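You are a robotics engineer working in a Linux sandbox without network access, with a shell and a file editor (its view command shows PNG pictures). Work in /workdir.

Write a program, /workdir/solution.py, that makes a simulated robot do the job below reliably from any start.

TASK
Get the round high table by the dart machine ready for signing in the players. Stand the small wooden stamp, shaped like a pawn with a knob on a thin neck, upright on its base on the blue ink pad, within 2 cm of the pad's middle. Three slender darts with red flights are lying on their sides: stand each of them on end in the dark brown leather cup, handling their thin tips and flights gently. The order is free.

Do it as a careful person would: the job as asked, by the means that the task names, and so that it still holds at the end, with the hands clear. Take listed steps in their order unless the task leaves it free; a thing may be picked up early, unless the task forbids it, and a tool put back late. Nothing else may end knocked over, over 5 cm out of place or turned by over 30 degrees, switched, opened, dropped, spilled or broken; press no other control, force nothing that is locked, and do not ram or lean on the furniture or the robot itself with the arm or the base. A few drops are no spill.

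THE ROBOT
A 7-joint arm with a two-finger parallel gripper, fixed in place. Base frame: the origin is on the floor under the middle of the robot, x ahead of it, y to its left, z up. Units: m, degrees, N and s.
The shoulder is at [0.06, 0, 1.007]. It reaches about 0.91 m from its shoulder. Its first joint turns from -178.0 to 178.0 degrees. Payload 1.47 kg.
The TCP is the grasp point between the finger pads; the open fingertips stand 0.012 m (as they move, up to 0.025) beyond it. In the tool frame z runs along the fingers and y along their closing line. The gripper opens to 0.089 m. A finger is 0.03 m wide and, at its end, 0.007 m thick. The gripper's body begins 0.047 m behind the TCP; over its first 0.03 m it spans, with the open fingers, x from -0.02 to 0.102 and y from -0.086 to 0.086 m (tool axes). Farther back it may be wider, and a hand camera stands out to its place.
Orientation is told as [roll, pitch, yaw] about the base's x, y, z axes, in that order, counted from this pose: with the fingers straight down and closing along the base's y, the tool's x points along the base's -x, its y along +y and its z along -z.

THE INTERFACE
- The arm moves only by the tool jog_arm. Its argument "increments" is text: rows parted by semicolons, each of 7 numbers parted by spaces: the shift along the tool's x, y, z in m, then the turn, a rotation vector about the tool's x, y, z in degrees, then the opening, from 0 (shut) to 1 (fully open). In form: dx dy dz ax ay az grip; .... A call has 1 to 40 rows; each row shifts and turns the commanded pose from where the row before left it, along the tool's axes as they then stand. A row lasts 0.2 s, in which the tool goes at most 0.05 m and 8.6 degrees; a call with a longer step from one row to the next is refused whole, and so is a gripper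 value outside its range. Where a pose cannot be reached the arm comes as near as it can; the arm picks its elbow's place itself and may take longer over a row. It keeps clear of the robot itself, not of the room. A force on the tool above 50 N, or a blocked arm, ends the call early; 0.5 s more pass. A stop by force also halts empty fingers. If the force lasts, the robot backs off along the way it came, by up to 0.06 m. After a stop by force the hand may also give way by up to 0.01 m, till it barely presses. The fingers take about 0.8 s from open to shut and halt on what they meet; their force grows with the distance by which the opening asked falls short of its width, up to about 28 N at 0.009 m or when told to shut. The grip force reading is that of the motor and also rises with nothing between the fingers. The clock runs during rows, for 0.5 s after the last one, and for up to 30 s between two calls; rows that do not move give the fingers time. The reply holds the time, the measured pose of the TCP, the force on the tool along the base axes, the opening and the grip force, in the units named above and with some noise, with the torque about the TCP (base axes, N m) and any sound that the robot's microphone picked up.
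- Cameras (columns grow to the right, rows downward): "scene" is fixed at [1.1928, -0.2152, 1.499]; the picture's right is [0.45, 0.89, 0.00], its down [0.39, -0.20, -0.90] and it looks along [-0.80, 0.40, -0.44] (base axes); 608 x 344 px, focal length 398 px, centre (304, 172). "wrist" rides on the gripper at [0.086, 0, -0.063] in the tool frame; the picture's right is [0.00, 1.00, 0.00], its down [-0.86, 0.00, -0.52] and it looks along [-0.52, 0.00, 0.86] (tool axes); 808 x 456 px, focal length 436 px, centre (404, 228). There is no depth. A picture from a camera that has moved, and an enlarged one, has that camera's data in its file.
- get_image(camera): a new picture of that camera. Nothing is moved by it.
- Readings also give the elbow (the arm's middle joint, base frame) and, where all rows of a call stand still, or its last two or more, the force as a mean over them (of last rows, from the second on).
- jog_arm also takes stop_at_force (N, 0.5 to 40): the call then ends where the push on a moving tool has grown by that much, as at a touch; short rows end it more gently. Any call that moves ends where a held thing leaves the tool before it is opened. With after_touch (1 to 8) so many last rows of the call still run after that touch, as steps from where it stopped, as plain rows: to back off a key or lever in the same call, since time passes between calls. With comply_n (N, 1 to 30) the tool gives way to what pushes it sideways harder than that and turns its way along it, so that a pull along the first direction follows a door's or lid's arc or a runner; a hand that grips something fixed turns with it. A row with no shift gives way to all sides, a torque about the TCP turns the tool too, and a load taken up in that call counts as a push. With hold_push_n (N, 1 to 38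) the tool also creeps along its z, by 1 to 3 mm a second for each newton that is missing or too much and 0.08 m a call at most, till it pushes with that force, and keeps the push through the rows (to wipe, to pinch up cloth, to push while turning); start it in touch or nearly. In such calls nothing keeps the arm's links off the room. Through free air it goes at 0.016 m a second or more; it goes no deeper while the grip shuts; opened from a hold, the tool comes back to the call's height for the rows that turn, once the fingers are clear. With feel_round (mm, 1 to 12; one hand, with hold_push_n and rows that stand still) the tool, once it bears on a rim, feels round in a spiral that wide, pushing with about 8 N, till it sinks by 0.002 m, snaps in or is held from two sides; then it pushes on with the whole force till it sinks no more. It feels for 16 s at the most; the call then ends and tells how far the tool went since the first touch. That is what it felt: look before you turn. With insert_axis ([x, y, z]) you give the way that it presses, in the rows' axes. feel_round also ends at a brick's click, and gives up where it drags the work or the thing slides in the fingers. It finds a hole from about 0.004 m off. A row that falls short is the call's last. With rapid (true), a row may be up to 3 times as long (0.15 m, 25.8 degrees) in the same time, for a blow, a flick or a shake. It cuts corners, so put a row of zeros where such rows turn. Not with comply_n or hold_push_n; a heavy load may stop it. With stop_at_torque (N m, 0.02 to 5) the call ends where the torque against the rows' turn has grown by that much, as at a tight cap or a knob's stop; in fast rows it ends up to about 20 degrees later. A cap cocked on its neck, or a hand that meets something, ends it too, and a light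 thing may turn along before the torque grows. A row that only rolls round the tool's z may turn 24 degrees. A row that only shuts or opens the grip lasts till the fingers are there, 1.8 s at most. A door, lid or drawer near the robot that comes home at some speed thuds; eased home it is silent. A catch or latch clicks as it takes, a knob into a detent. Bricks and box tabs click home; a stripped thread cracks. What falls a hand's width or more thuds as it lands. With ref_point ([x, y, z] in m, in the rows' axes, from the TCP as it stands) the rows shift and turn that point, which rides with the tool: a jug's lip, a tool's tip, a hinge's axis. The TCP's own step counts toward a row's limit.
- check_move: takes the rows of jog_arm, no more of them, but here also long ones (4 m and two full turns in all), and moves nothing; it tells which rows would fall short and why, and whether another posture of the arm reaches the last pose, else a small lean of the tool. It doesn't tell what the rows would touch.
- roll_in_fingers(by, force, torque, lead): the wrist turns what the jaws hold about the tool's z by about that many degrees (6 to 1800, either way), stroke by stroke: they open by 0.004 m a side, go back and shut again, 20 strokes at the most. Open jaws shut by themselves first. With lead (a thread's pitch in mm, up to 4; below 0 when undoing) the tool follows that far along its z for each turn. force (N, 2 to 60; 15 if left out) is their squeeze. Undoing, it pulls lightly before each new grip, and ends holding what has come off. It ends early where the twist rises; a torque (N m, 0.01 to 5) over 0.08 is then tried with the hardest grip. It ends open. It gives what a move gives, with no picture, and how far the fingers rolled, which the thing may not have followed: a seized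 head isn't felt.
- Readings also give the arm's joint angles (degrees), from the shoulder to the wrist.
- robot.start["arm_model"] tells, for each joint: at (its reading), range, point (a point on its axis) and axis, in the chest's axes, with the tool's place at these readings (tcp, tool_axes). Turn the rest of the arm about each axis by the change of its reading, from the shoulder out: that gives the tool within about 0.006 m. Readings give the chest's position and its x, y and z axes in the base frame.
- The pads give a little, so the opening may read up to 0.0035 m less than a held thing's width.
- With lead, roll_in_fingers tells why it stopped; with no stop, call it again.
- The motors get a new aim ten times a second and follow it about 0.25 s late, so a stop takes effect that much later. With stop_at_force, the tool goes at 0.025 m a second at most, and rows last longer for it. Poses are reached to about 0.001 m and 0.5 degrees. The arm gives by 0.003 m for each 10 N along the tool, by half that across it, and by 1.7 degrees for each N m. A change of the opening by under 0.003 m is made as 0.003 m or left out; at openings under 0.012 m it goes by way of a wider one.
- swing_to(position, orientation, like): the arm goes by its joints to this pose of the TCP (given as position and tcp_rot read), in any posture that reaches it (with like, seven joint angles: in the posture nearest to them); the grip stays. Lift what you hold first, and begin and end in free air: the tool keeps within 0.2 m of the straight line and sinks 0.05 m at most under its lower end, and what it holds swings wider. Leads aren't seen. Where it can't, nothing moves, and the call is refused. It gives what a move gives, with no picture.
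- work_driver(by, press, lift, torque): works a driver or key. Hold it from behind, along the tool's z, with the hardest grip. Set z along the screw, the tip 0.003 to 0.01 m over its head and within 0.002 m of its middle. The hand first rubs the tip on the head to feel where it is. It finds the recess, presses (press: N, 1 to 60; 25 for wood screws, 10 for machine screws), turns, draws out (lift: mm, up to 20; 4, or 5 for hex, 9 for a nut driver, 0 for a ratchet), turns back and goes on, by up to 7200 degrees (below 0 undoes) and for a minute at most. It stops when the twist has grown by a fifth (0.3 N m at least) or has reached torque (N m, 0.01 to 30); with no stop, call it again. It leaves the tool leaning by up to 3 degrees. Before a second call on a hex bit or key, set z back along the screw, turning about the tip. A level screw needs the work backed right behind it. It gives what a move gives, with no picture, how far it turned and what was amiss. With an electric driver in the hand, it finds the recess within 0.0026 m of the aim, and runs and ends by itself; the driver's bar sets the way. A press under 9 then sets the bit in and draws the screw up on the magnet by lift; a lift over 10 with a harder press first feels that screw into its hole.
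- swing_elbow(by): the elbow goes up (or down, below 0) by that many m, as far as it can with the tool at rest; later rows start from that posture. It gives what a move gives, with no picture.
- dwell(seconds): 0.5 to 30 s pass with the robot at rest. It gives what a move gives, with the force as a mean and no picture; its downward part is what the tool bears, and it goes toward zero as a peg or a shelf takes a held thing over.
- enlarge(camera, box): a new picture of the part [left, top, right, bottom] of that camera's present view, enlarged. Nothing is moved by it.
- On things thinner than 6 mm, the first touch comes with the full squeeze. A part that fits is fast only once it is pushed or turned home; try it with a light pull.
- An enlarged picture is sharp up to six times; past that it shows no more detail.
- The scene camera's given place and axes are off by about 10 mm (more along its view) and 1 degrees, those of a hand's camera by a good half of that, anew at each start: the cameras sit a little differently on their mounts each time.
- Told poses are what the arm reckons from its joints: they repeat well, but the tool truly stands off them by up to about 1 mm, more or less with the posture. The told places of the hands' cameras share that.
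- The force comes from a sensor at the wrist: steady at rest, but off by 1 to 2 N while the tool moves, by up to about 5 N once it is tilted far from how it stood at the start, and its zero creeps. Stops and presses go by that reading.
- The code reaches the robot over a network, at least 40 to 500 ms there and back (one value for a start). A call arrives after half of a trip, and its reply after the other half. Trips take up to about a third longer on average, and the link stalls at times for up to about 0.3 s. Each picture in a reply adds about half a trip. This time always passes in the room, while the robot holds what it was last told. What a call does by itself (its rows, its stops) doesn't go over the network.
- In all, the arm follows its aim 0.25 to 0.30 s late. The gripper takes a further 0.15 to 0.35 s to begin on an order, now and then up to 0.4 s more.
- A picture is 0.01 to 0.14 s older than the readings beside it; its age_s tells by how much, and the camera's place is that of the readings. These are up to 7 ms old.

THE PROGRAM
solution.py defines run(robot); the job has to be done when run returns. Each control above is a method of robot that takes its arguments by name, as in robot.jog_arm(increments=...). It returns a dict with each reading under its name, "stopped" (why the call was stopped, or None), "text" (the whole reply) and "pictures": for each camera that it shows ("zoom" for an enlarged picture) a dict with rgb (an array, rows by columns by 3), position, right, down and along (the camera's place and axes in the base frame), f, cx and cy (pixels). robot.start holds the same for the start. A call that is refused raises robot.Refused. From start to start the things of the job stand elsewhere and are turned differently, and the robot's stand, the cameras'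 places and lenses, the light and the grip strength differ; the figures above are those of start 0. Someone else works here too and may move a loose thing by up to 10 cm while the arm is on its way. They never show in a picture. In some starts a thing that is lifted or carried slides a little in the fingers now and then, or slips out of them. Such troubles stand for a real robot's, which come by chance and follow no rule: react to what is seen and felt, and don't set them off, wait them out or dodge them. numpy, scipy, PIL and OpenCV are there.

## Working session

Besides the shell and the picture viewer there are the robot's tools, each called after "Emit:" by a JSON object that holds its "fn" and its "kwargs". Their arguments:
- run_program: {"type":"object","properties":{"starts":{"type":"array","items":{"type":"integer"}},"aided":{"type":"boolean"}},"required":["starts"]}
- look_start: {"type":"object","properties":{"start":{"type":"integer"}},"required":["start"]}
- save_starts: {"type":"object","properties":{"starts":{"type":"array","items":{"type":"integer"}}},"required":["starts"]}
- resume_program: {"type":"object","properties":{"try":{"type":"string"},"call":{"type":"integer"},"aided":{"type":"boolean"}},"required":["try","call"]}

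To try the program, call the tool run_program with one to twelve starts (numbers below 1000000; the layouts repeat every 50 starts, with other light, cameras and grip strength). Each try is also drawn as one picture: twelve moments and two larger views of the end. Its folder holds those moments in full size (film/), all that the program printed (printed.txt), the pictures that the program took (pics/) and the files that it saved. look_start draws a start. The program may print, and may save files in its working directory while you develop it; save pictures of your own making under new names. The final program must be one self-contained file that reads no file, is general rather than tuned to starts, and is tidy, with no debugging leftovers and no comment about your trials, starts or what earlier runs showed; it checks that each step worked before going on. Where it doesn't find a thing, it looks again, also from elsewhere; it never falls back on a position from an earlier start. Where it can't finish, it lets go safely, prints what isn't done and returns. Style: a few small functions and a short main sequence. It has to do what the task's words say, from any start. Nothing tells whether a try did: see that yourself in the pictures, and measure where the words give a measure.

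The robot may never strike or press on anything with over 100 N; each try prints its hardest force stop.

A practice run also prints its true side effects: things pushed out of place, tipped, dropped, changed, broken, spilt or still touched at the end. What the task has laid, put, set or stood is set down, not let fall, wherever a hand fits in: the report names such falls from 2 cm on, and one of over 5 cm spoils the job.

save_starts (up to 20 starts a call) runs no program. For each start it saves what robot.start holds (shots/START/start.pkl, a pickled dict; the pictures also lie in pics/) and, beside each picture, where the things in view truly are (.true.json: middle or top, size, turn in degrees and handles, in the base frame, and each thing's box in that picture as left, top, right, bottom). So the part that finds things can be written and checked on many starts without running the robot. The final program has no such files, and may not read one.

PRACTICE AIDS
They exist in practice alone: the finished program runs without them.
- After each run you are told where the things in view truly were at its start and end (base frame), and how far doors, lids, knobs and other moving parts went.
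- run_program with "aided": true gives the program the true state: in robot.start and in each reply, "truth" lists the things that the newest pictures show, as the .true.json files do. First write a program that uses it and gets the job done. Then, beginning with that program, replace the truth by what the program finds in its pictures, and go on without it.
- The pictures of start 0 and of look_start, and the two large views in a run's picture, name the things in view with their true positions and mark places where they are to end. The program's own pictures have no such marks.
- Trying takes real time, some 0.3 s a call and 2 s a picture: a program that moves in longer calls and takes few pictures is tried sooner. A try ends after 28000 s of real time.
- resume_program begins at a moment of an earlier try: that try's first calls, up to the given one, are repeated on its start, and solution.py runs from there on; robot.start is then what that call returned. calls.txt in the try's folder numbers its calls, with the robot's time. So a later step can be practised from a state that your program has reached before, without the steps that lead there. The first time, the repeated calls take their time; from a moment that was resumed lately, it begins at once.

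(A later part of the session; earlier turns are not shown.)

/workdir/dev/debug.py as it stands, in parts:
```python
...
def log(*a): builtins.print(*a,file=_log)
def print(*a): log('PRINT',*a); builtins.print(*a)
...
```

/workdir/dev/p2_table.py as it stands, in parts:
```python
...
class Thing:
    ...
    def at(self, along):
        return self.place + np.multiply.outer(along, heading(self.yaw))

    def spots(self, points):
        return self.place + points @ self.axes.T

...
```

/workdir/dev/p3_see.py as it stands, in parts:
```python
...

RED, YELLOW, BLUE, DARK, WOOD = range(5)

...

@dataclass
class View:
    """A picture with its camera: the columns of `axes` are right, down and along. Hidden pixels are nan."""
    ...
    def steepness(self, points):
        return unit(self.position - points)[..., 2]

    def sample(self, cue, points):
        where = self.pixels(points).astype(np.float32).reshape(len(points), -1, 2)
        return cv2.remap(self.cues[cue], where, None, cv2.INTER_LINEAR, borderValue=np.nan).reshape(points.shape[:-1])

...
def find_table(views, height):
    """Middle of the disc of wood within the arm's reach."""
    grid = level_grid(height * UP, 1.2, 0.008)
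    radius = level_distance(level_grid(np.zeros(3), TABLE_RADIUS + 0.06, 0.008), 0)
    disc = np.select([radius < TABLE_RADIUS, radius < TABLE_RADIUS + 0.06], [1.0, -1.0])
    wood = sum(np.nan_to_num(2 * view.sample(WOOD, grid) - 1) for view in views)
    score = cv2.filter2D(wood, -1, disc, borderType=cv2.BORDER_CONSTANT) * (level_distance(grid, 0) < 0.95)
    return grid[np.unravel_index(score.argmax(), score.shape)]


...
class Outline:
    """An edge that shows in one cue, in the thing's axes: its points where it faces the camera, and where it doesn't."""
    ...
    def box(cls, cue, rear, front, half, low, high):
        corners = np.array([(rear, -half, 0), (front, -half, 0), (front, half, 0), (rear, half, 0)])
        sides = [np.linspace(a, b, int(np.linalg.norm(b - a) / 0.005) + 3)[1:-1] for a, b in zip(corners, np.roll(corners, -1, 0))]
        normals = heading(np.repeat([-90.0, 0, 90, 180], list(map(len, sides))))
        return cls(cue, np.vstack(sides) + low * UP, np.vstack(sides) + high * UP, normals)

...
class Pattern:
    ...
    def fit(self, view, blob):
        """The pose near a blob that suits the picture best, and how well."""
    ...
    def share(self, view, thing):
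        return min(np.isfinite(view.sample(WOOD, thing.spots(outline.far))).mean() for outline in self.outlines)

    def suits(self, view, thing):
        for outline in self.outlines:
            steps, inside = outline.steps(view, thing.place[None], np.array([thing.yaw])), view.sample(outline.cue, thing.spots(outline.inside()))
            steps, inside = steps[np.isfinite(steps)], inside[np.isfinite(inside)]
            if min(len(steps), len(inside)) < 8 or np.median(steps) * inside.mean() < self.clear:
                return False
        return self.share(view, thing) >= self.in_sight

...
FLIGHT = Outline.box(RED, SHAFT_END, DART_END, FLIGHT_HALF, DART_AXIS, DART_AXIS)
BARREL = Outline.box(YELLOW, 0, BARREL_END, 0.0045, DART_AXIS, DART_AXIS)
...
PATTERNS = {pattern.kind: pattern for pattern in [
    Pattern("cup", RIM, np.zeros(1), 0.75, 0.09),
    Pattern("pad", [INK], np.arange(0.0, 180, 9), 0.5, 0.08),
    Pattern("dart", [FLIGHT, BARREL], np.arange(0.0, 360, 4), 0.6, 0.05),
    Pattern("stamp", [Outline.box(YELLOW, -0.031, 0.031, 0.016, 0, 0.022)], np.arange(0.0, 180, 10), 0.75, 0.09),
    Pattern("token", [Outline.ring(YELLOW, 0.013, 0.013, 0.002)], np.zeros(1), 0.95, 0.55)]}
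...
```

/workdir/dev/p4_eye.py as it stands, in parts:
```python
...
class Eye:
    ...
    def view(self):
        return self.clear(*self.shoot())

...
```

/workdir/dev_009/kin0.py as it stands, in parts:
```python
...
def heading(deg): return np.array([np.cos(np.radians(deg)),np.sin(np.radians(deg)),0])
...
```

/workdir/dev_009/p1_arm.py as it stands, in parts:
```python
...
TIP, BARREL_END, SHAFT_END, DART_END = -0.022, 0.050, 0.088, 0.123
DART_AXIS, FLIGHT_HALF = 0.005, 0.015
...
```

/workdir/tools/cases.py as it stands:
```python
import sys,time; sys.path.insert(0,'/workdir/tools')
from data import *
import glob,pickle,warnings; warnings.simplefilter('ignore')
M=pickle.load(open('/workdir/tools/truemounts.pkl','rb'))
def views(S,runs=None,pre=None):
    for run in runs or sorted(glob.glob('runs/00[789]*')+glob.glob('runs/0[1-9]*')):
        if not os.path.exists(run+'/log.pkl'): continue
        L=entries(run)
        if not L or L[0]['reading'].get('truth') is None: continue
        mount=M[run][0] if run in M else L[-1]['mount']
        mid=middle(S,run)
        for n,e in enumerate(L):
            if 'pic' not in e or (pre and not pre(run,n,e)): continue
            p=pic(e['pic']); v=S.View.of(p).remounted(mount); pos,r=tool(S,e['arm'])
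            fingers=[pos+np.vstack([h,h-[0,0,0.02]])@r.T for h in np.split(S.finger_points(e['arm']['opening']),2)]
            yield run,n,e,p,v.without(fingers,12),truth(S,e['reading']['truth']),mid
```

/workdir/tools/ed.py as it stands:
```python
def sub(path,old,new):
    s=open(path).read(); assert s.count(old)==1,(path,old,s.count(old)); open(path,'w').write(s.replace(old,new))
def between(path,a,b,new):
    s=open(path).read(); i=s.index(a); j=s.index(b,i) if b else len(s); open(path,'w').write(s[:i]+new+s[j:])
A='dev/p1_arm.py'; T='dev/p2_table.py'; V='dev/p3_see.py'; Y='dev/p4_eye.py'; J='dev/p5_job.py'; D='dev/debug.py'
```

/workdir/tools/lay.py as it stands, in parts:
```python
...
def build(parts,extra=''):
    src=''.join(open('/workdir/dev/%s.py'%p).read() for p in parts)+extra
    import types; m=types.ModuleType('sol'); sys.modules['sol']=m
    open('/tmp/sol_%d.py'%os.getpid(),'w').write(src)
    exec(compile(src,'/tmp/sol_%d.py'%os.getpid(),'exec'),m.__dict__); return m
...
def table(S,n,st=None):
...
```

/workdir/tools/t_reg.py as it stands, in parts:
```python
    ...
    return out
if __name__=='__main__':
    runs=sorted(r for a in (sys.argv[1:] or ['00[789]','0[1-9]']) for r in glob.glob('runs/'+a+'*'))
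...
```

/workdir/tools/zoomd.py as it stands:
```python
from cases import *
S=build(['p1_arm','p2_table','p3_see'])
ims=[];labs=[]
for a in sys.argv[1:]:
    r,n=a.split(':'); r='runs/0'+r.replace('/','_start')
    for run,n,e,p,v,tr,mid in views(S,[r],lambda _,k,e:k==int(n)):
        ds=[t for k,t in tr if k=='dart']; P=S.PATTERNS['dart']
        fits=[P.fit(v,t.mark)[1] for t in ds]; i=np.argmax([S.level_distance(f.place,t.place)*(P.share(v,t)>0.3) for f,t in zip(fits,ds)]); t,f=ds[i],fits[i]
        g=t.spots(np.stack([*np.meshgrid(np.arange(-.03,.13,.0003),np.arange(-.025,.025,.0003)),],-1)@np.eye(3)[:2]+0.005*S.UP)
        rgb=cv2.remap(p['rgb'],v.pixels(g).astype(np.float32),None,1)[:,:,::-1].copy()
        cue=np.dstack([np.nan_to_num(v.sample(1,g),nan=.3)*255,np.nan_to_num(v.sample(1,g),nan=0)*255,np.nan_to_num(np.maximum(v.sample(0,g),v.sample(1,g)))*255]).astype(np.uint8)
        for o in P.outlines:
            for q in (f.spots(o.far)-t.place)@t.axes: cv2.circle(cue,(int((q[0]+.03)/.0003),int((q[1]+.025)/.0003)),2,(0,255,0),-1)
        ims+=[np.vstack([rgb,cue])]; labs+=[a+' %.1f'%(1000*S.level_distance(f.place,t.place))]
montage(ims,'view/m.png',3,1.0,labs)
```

View /workdir/view/m.png

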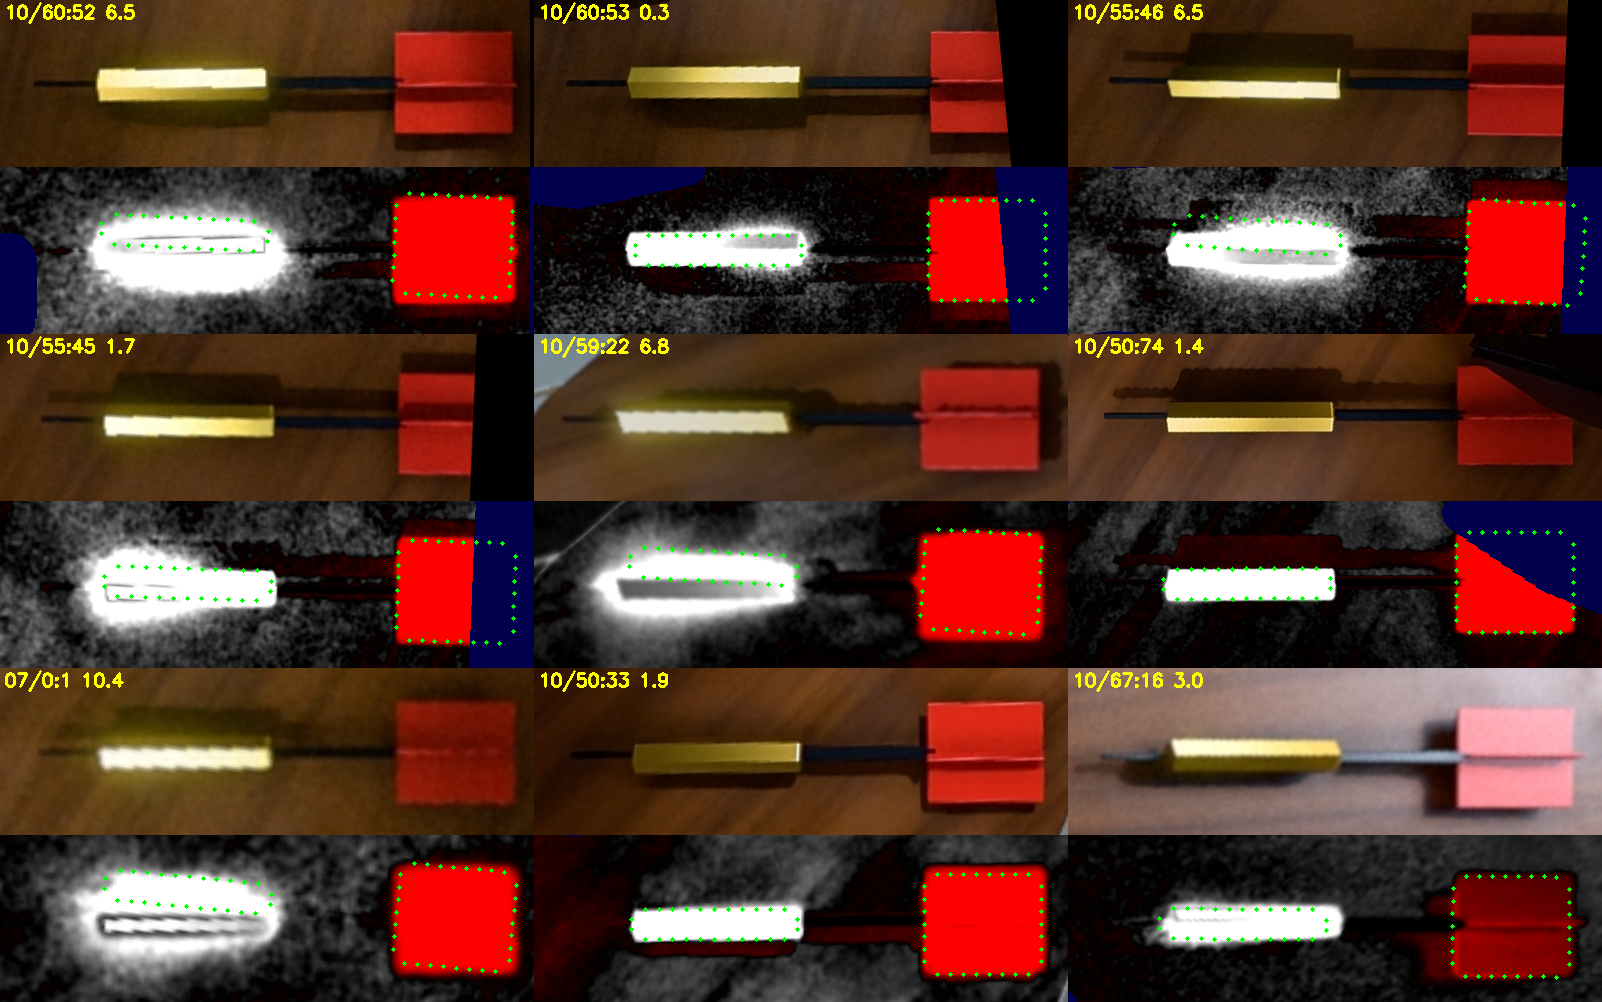

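```bash
cd /workdir && python3 - <<'E'
import sys; sys.path.insert(0,'tools')
from ed import *
between(V,'RED, YELLOW, BLUE','@dataclass\nclass View','''RED, YELLOW, BLUE, DARK, NOT_WOOD = range(5)


def colour_cues(rgb):
    """For each pixel, how much it looks like a flight, like brass or pale wood, ink, the cup, and unlike the table."""
    red, green, blue = cv2.split(cv2.GaussianBlur(np.array(rgb, np.float32), (0, 0), 0.7))
    wood = (red > 1.25 * green) & (green > 1.25 * blue) & (red < 2.5 * green) & (red > 30)
    level = 90.0
    if wood.sum() > 3000:
        level, green = np.median(red[wood]), green * np.median((red + blue)[wood] / (2 * green[wood]))
    bright, off_wood = np.max([red, green, blue], axis=0), red + blue - 2 * green
    around = cv2.morphologyEx(green, cv2.MORPH_OPEN, np.ones((41, 41)))
    shine = (green - around) / (np.maximum(around, 0.6 * level) + 10) - 0.7
    cues = [np.minimum(red - green, off_wood) / (np.maximum(bright, level) + 10) / 0.6,
            np.maximum(np.minimum(green - blue, BETA * blue - off_wood) / (np.maximum(bright, 0.6 * level) + 10) / 0.3, shine),
            (blue - np.maximum(red, green)) / (np.maximum(bright, 0.6 * level) + 10) / 0.5,
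            np.log(level / (bright + 3)) / 2.2,
            (0.27 - np.log((red + 6) / (np.maximum(green, blue) + 6))) / 0.24]
    cues = [cue.clip(0, 1).astype(np.float32) for cue in cues]
    cues[DARK][ndimage.binary_dilation(cues[RED] > 0.5, iterations=3)] = np.nan  # flights cover the cup's rim
    return cues


BETA = 0.0


''')
sub(V,'np.nan_to_num(2 * view.sample(WOOD, grid) - 1)','np.nan_to_num(1 - 2 * view.sample(NOT_WOOD, grid))')
sub(V,'view.sample(WOOD, thing.spots(outline.far))).mean() for outline in self.outlines)','view.sample(RED, thing.spots(outline.far))).mean() for outline in self.outlines[:2])')
sub(V,'''        for outline in self.outlines:
            steps, inside''','''        for outline in self.outlines[:2]:
            steps, inside''')
sub(V,'''INK =''','''SHAFT = Outline.box(NOT_WOOD, BARREL_END, SHAFT_END, 0.0018, DART_AXIS, DART_AXIS)
POINT = Outline.box(NOT_WOOD, -0.018, 0, 0.0012, DART_AXIS, DART_AXIS)
INK =''')
sub(V,'[FLIGHT, BARREL], np','[FLIGHT, BARREL, SHAFT, POINT], np')
E
cat > tools/t_dart.py <<'E'
from cases import *
from multiprocessing import Pool
S=build(['p1_arm','p2_table','p3_see'])
from dataclasses import replace
P=S.PATTERNS['dart']
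def pre(run,n,e): return e['load'] is None and any('dart' in t['name'] and t['centre'][2]<1.0 for t in e['reading']['truth'])
exec(open('/tmp/variants.py').read())
def one(run):
    out=[]; rng=np.random.default_rng(0)
    for run,n,e,p,v,tr,mid in views(S,[run],pre):
        if run.endswith('start53') and n%4: continue
        for k,t in tr:
            if k!='dart' or P.share(v,t)<0.62 or v.steepness(t.mark)<0.6: continue
            b=t.mark+np.r_[rng.uniform(-.005,.005,2),0]; row=[]
            for Q in VAR.values():
                f=Q.fit(v,b)[1]; row.append([1000*(f.at(s)-t.at(s))@S.heading(t.yaw+90) for s in (0.012,0.074)]+[1000*(f.mark-t.mark)@S.heading(t.yaw)])
            out.append((run[6:].replace('_start','/')+':'+str(n),np.linalg.norm(v.position-b),row))
    return out
if __name__=='__main__':
    runs=sorted(r for a in (sys.argv[1:] or ['00[789]','0[1-9]']) for r in glob.glob('runs/'+a+'*'))
    R=sum(Pool(2).map(one,runs,1),[]); pickle.dump(R,open('/tmp/dart.pkl','wb'))
    d=np.array([r[1] for r in R]); E=np.abs(np.array([r[2] for r in R]))
    for i,k in enumerate(VAR):
        for nm,m in (('near',d<0.25),('far',d>=0.25)):
            print(k.ljust(8),nm.ljust(4),m.sum(),*[np.percentile(E[m,i,j],[50,90,97,99]).round(1) for j in range(3)],[(R[j][0],round(E[j,i,0])) for j in np.argsort(-E[:,i,0]*m)[:5]])
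E
cat > /tmp/variants.py <<'E'
VAR={'fb':replace(P,outlines=P.outlines[:2]),'fbs':replace(P,outlines=P.outlines[:3]),'fbsp':P}
E
time python3 tools/t_dart.py
```

```text
fb       near 100 [0.9 2.1 3.4 4.1] [0.6 1.4 2.4 2.7] [ 0.7  1.5  2.4 16.9] [('10/81:64', 5), ('10/81:58', 4), ('10/81:24', 4), ('10/55:18', 3), ('07/32:17', 3)]
fb       far  860 [1.  2.5 4.3 9. ] [0.7 2.1 3.1 3.9] [0.8 2.4 3.2 3.9] [('07/10:19', 31), ('10/50:6', 11), ('10/50:58', 11), ('10/50:21', 11), ('10/81:4', 11)]
fbs      near 100 [ 0.9  1.9  2.9 28.8] [0.5 1.3 2.  2.3] [ 0.6  1.8  6.5 16.7] [('07/10:20', 31), ('07/10:20', 29), ('10/55:18', 3), ('10/67:17', 3), ('10/81:38', 3)]
fbs      far  860 [1.  2.3 3.1 5.1] [0.7 2.  2.7 3.4] [0.9 2.5 3.6 5.6] [('07/10:19', 31), ('10/50:6', 11), ('10/50:58', 11), ('10/50:21', 11), ('10/50:13', 11)]
fbsp     near 100 [ 0.8  1.8  2.3 28.6] [0.6 1.4 2.  2.1] [ 0.9  4.5  8.5 13.1] [('07/10:20', 31), ('07/10:20', 29), ('10/55:18', 4), ('10/51:33', 2), ('10/51:18', 2)]
fbsp     far  860 [0.9 2.3 3.  5. ] [0.7 2.  2.7 3.3] [1.  2.9 4.8 7. ] [('07/10:19', 31), ('10/50:6', 11), ('10/50:58', 11), ('10/50:21', 11), ('10/50:13', 11)]
real	1m55.577s
user	3m26.:00s
sys	0m8.200s
```

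```bash
cd /workdir && python3 tools/zoomd.py 10/50:6 10/50:58 07/10:19 07/10:20 10/60:52 10/55:46 10/81:4 10/81:64 07/0:1
```

```text
(no output)
```

View /workdir/view/m.png

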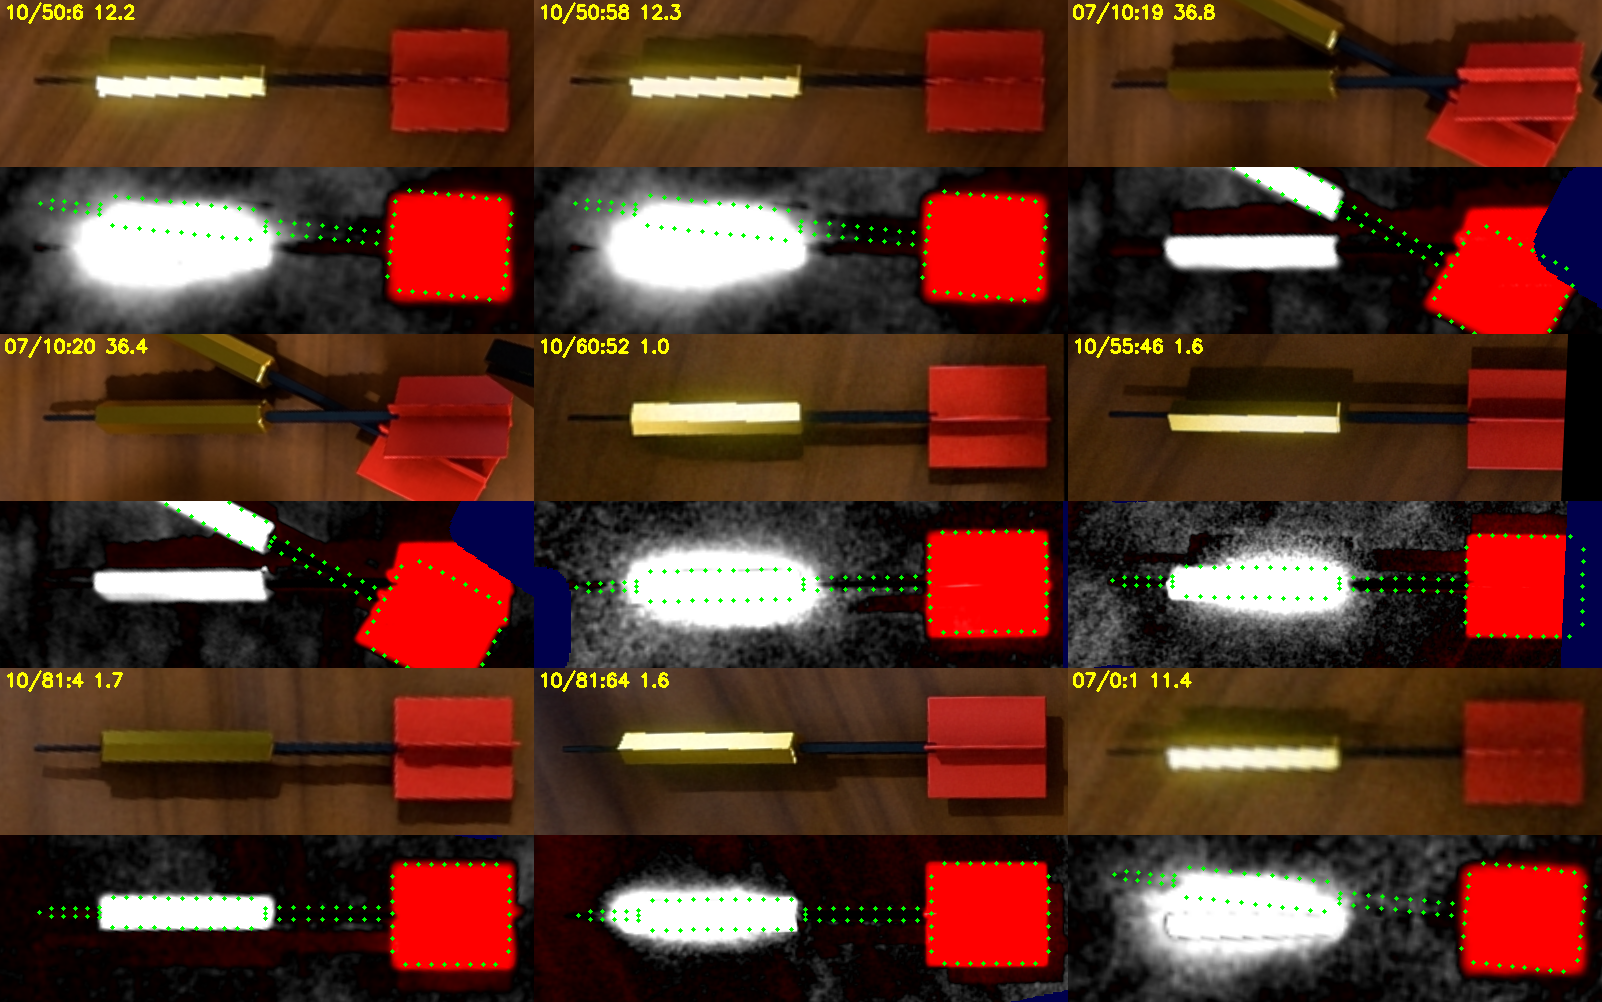

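```bash
cd /workdir && wc -l dev/*.py && cat dev/p1_arm.py dev/p2_table.py
```

```text
    85 dev/aided.py
    29 dev/base0.py
    72 dev/collect.py
    72 dev/debug.py
    76 dev/kin0.py
   272 dev/old_p1.py
    59 dev/old_p2_see.py
    59 dev/old_p2_table.py
   272 dev/old_p5.py
   300 dev/old_p5b.py
   290 dev/p1_arm.py
    91 dev/p2_table.py
   206 dev/p3_see.py
   123 dev/p4_eye.py
   354 dev/p5_job.py
  2360 total
"""Stands the stamp on the ink pad and the three darts, tips down, in the leather cup."""
from contextlib import suppress
from dataclasses import dataclass, field, replace
from itertools import product

import cv2
import numpy as np
from scipy import ndimage
from scipy.optimize import least_squares, minimize
from scipy.spatial.transform import Rotation

UP = np.array([0.0, 0.0, 1.0])
FINGERS_DOWN = np.diag([-1.0, 1.0, -1.0])

# The hand, in the tool frame (m).
FULL_OPENING, LOOKING, NARROW = 0.089, 0.045, 0.018
FINGER_HALF, FINGER_THICK, FINGER_END = 0.016, 0.007, 0.0245
CAMERA_AT = np.array([0.086, 0.0, -0.063])
CAMERA_SLANT = 31.1

# The things (m). Places on a dart are counted from the barrel's front end, where the tip begins.
DARTS = 3
TABLE_RADIUS, HIGH_TABLE = 0.30, 1.0  # its height is measured later
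TIP, BARREL_END, SHAFT_END, DART_END = -0.022, 0.050, 0.088, 0.123
DART_AXIS, FLIGHT_HALF = 0.005, 0.015
CUP_HEIGHT, CUP_FLOOR, CUP_RADIUS, CUP_INSIDE = 0.090, 0.004, 0.0375, 0.034
PAD_SIZE, PAD_HEIGHT = (0.100, 0.070), 0.013
STAMP_BASE, KNOB_HEIGHT = ((-0.031, -0.016, 0.0), (0.031, 0.016, 0.022)), 0.062


class Trouble(Exception):
    """A step did not work out."""


# ---------------------------------------------------------------- geometry

def unit(v):
    return v / np.linalg.norm(v, axis=-1, keepdims=True)


def heading(degrees):
    angle = np.radians(degrees)
    return np.stack([np.cos(angle), np.sin(angle), 0 * angle], -1)


def bearing(v):
    return np.degrees(np.arctan2(v[..., 1], v[..., 0]))


def wrapped(degrees, period=360.0):
    return (degrees + period / 2) % period - period / 2


def turn(axis, degrees):
    return Rotation.from_rotvec(np.radians(np.asarray(degrees, float))[..., None] * axis).as_matrix()


def slanted(azimuth, slant):
    """Tool axes with the fingers `slant` degrees off straight down, toward `azimuth`.

    The closing line is level. The camera is above the fingers for a positive slant, under them for a negative one.
    """
    return turn(UP, azimuth) @ turn(np.array([0.0, -1.0, 0.0]), slant) @ np.diag([1.0, -1.0, -1.0])


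def level_distance(a, b):
    return np.linalg.norm((np.asarray(a) - b)[..., :2], axis=-1)


def box_points(low, high, spacing=0.02):
    counts = np.ceil((np.subtract(high, low)) / spacing).astype(int) + 1
    return np.array(list(product(*map(np.linspace, low, high, counts))))


def finger_points(opening):
    inner = opening / 2
    one = np.vstack([box_points((-FINGER_HALF, inner, -0.022), (FINGER_HALF, inner + FINGER_THICK, FINGER_END), 0.008),
                     box_points((-0.008, inner + 0.014, -0.022), (0.008, inner + 0.014, 0.012), 0.008)])
    return np.vstack([one, one * [1, -1, 1]])


def body_points(opening):
    knuckle = opening / 2 + 0.052
    return np.vstack([box_points((-0.008, -knuckle, -0.065), (0.008, knuckle, -0.037)),
                      box_points((-0.026, -0.051, -0.085), (0.026, 0.051, -0.047)),
                      box_points((-0.056, -0.018, -0.125), (-0.056, 0.018, -0.085)),
                      box_points((-0.038, -0.051, -0.175), (0.038, 0.051, -0.100), 0.026),
                      box_points((0.076, -0.014, -0.105), (0.110, 0.014, -0.069))])


def gap_to(posts, points, radii=0.0):
    """Least distance of each set of points (or balls) from upright cylinders, given as rows of x, y, radius, top."""
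    least = np.full(points.shape[:-2], np.inf)
    for x, y, radius, top in posts:
        aside = np.hypot(points[..., 0] - x, points[..., 1] - y) - radius
        above = points[..., 2] - top
        gap = np.hypot(aside.clip(0), above.clip(0)) + np.maximum(aside, above).clip(None, 0)
        least = np.minimum(least, (gap - radii).min(-1))
    return least


# ---------------------------------------------------------------- the arm

class Kinematics:
    """The arm's model. Every method works on many postures (radians) at once."""

    LINK_RADII = np.repeat([0.058, 0.053, 0.050, 0.043], [9, 6, 3, 5])

    def __init__(self, start):
        model, chest = start["arm_model"], np.array(start["chest position"])
        self.rest = np.radians(model["at"])
        self.points, self.axes = np.array(model["point"]) + chest, unit(np.array(model["axis"]))
        self.tcp = np.array(model["tcp"]) + chest
        self.tool = Rotation.from_matrix(np.array(model["tool_axes"]).T).as_matrix()
        self.shoulder = self.points[0]
        self.low, self.high = np.radians(np.array(model["range"]) + [8, -8]).T
        self.low[[3, 5]] = np.radians([33, 12])  # keeps the elbow and the wrist from going straight

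    def forward(self, q):
        rot, shift, points, axes = np.tile(np.eye(3), (len(q), 1, 1)), np.zeros((len(q), 3)), [], []
        for point, axis, angle in zip(self.points, self.axes, (q - self.rest).T):
            points.append(rot @ point + shift)
            axes.append(rot @ axis)
            rot = rot @ Rotation.from_rotvec(np.outer(angle, axis)).as_matrix()
            shift = points[-1] - rot @ point
        return rot @ self.tcp + shift, rot @ self.tool, np.stack(points, 1), np.stack(axes, 1)

    def refine(self, q, position, rot, rounds=25, elbow_up=0.0):
        """Postures near q for these poses, and whether each pose is reached."""
        for left in range(rounds, 0, -1):
            tcp, tool, points, axes = self.forward(q)
            miss = np.hstack([position - tcp, 0.3 * Rotation.from_matrix(rot @ tool.transpose(0, 2, 1)).as_rotvec()])
            effect = np.concatenate([np.cross(axes, tcp[:, None] - points), 0.3 * axes], 2)
            wish = -q * np.eye(7)[2] * elbow_up * (left > 10)
            stiff = effect.transpose(0, 2, 1) @ effect + 3e-4 * np.eye(6)
            step = wish + (effect @ np.linalg.solve(stiff, (miss - (wish[:, None] @ effect)[:, 0])[..., None]))[..., 0]
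            q = q + step / np.maximum(1, np.abs(step).max(1, keepdims=True) / 0.4)
            q[:, :6] = q[:, :6].clip(self.low[:6], self.high[:6])
        return q, np.linalg.norm(miss, axis=1) < 5e-4

    def solve(self, position, rot):
        """Elbow-up postures for these poses, and whether each pose is reached."""
        q = np.tile(np.radians([0.0, 10, 0, 75, 0, 80, 0]), (len(position), 1))
        q[:, 0] = np.radians(bearing(position - self.shoulder))
        camera_side = np.einsum("ni,nij->nj", rot[:, :, 0], self.forward(q)[1])
        q[:, 6] = np.radians(bearing(camera_side))
        q, reached = self.refine(q, position, rot, 45, 0.3)
        q[:, 6] = wrapped(q[:, 6], 2 * np.pi)
        return q, reached

    def links(self, q):
        """Centres of the balls that cover the upper arm, elbow, forearm, wrist and flange."""
        tcp, tool, points, axes = self.forward(q)
        spots = ([points[:, 1] + s * axes[:, 2] for s in (0.10, 0.16, 0.22, 0.27)]
                 + [points[:, 1] + 0.07 * axes[:, 2] + 0.075 * axes[:, 1]]
                 + [points[:, 3] + s * axes[:, 3] for s in (-0.08, -0.03, 0.02)]
                 + [points[:, 4] - 0.26 * axes[:, 4] - 0.075 * axes[:, 3]]
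                 + [points[:, 4] - s * axes[:, 4] for s in np.linspace(0.05, 0.30, 6)]
                 + [points[:, 5] + s * axes[:, 5] for s in (-0.05, 0.0, 0.05)]
                 + [tcp - s * tool[:, :, 2] for s in (0.18, 0.21, 0.24, 0.275)]
                 + [(points[:, 5] + tcp - 0.18 * tool[:, :, 2]) / 2])
        return np.stack(spots, 1)

    def room(self, q, opening, posts, load=None):
        """Spare room of each posture. The first post is the table, which the fingers and a load may touch."""
        tcp, tool = self.forward(q)[:2]
        small = finger_points(opening) if load is None else np.vstack([finger_points(opening), load])
        small, body = (tcp[:, None] + part @ tool.transpose(0, 2, 1) for part in (small, body_points(opening)))
        return np.min([gap_to(posts[1:], small), gap_to(posts, body) - 0.007,
                       gap_to(posts, self.links(q), self.LINK_RADII) - 0.012], axis=0)

    def rate(self, stages, posts, load=None):
        """For many ways through the same stages (positions, axes, opening): the last postures and the spare room."""
        q, spare = None, np.inf
        for position, rot, opening in stages:
            q, reached = self.solve(position, rot) if q is None else self.refine(q, position, rot)
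            reached &= (self.low[6] < q[:, 6]) & (q[:, 6] < self.high[6])
            room = np.full(len(q), -np.inf)
            if reached.any():
                room[reached] = self.room(q[reached], opening, posts, load)
            spare = np.minimum(spare, room)
        return q, spare


class Arm:
    """Moves the robot and keeps its latest readings."""

    def __init__(self, robot):
        self.robot, self.reading = robot, robot.start
        self.model = Kinematics(robot.start)
        self.aim = self.position, self.rot
        self.opening = FULL_OPENING
        self.load = None  # points of the held thing, in the tool frame
        self.taken = None  # the posture and pose in which it was taken

    @property
    def position(self):
        return np.array(self.reading["position"], float)

    @property
    def rot(self):
        return Rotation.from_euler("xyz", self.reading["tcp_rot"], degrees=True).as_matrix() @ FINGERS_DOWN

    @property
    def posture(self):
        return np.radians(self.reading["joint angles"])

    def note(self, reading, position, rot):
        """Takes in a move's reply and tells whether the tool got to its aim."""
        self.reading = reading
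        arrived = not reading["stopped"] and np.linalg.norm(self.position - position) < 0.004
        self.aim = (position, rot) if arrived else (self.position, self.rot)
        if self.load is not None and reading["opening"] < 0.0015:
            self.load = None
            raise Trouble("the held thing left the fingers")
        return arrived

    def glide(self, position, rot=None, opening=None, step=0.025, **guard):
        """A straight move; tells whether it got to its end."""
        here, axes = self.aim
        rot = axes if rot is None else rot
        self.opening = self.opening if opening is None else opening
        spin = Rotation.from_matrix(axes.T @ rot).as_rotvec(degrees=True)
        count = int(np.clip(np.ceil(max(np.linalg.norm(position - here) / step, np.linalg.norm(spin) / 5)), 1, 40))
        rows = [[*(position - here) / count @ axes @ turn(spin, k / count), *spin / count, self.opening / FULL_OPENING]
                for k in range(count)]
        text = "; ".join(" ".join(f"{value:.6f}" for value in row) for row in rows)
        return self.note(self.robot.jog_arm(increments=text, **guard), position, rot)

    def move(self, position, rot=None, opening=None, step=0.025):
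        if not self.glide(position, rot, opening, step) and np.linalg.norm(self.position - position) > 0.008:
            raise Trouble("a move fell short")

    def feel(self, position, rot=None, force=2.0, step=0.002):
        """A slow move that ends at a touch; tells whether there was one."""
        self.glide(position, rot, step=step, stop_at_force=force)
        return bool(self.reading["stopped"])

    def draw_back(self, distance):
        """Away from where the fingers point, as far as the arm can."""
        self.glide(self.aim[0] - distance * self.aim[1][:, 2])

    def jaws(self, opening):
        self.glide(*self.aim, opening)
        return self.reading["opening"]

    def let_go(self, opening):
        self.load = None
        self.jaws(opening)

    def route(self, goal, posts):
        """Postures that take the tool to a goal posture along a line, arched as little as clears everything."""
        start, model, posts = self.posture, self.model, posts[:1] + posts
        ends = model.forward(np.array([start, goal]))[0]
        wanted = min(0.015, model.room(np.array([start, goal]), self.opening, posts, self.load).min() - 0.003)
        best, most = None, min(0.0, wanted)
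        even = list(np.linspace(0, 1, int(np.abs(goal - start).max() / 1.0) + 2))
        shapes = even, [0] + even, even + [1], [0] + even + [1]
        for arch, shares in product((0.0, 0.03, 0.06, 0.10, 0.15, 0.20, 0.27), shapes):
            share = np.array(shares)[:, None]
            way, line = start + share * (goal - start), ends[0] + share * (ends[1] - ends[0])
            line[:, 2] = line[:, 2].clip(ends[:, 2].min() + arch)
            position, rot = model.forward(way)[:2]
            exact, reached = model.refine(way, line, rot)
            way[:, 1] -= (line - position)[:, 2] / level_distance(position, model.shoulder)
            way[reached] = exact[reached]
            way[:, 6] = way[:, 6].clip(-3.0, 3.0)
            way[0], way[-1] = start, goal
            fine = np.vstack([np.linspace(a, b, 12) for a, b in zip(way, way[1:])])
            if (spare := model.room(fine, self.opening, posts, self.load).min()) > most:
                best, most = way[1:], spare
                if spare > wanted:
                    break
        if best is None:
            raise Trouble("there is no clear way for the arm")
        return best

    def travel(self, goal, posts):
        way = self.route(goal, posts)
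        for q, position, rot in zip(way, *self.model.forward(way)[:2]):
            self.swing(q, position, rot)

    def swing(self, q, position, rot):
        angles = Rotation.from_matrix(rot @ FINGERS_DOWN).as_euler("xyz", degrees=True)
        try:
            reading = self.robot.swing_to(position=position.tolist(), orientation=angles.tolist(), like=np.degrees(q).tolist())
        except self.robot.Refused:
            return self.move(position, rot)
        if not self.note(reading, position, rot) and reading["stopped"]:
            raise Trouble(f"a swing was stopped: {reading['stopped']}")


# ---------------------------------------------------------------- what is where

# Upright cylinders that cover each thing: x and z of a point in the thing's axes, radius, height above that point.
POSTS = {
    "cup": [(0, 0, CUP_RADIUS, CUP_HEIGHT)],
    "pad": [(x, 0, 0.043, PAD_HEIGHT) for x in (-0.025, 0.025)],
    "stamp": [(x, 0.006, 0.022, 0.016) for x in (-0.016, 0.016)] + [(0, z, 0.016, 0.016) for z in (0.035, KNOB_HEIGHT)],
    "token": [(0, 0, 0.014, 0.003)],
    "dart": [(x, 0, 0.006, 0.010) for x in np.arange(-0.015, 0.09, 0.012)] + [(x, 0, 0.018, 0.010) for x in (0.098, 0.114)],
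}


@dataclass(eq=False)
class Thing:
    """`place` is the middle of its foot, or under a lying dart's barrel front; a dart's `yaw` points to its flight."""
    kind: str
    place: np.ndarray
    yaw: float = 0.0
    tilt: float = 0.0  # about its length
    doubt: float = np.inf  # grows with the distance and slant from which it was seen

    @property
    def axes(self):
        return turn(UP, self.yaw) @ turn(heading(0), self.tilt)

    @property
    def knob(self):
        return self.place + KNOB_HEIGHT * self.axes[:, 2]

    @property
    def mark(self):
        """The middle of the outline by which it is known."""
        return self.spots(PATTERNS[self.kind].centre)

    def at(self, along):
        return self.place + np.multiply.outer(along, heading(self.yaw))

    def spots(self, points):
        return self.place + points @ self.axes.T

    def matches(self, other):
        ends, most = ([0, DART_END], 0.010) if self.kind == "dart" else ([0], 0.014)
        return self.kind == other.kind and level_distance(self.at(ends), other.at(ends)).max() < most


@dataclass
class Table:
    middle: np.ndarray
    things: list = field(default_factory=list)  # without the darts in the cup and what the hand holds
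    in_cup: int = 0
    flights: np.ndarray = field(default_factory=lambda: np.zeros((0, 3)))  # seen above the cup, from its middle

    def one(self, kind):
        return next((thing for thing in self.things if thing.kind == kind), None)

    cup = property(lambda self: self.one("cup"))
    pad = property(lambda self: self.one("pad"))
    stamp = property(lambda self: self.one("stamp"))
    darts = property(lambda self: [thing for thing in self.things if thing.kind == "dart"])

    def note(self, new):
        """Takes in a sighting, unless there is a surer one of the same thing."""
        old = next((old for old in self.things if old.matches(new) or old.kind == new.kind != "dart"), None)
        if old is None:
            self.things.append(replace(new))
        elif new.doubt < old.doubt:
            vars(old).update(vars(new))

    def posts(self, *without):
        """The table and the things on it as upright cylinders: x, y, radius, top."""
        posts = [(*self.middle[:2], TABLE_RADIUS + 0.015, self.middle[2])]
        for thing in (thing for thing in self.things if thing not in without):
            for along, up, radius, height in POSTS[thing.kind]:
                x, y, z = thing.spots([along, 0, up])
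                posts.append((x, y, radius, z + height))
            if thing.kind == "cup":
                spots = thing.place + np.unique((self.flights / 0.012).round(), axis=0) * 0.012
                posts += [(x, y, 0.010, thing.place[2] + DART_END + 0.004) for x, y, _ in spots]
        return posts

    def on_pad(self, point):
        return self.pad is not None and (np.abs((point - self.pad.place) @ self.pad.axes)[:2] < np.divide(PAD_SIZE, 2)).all()

    def all_found(self):
        return None not in (self.cup, self.pad, self.stamp) and len(self.darts) + self.in_cup >= DARTS

    def stamp_stands(self):
        return (None not in (self.stamp, self.pad) and self.stamp.tilt == 0
                and level_distance(self.stamp.place, self.pad.place) < 0.012)
```

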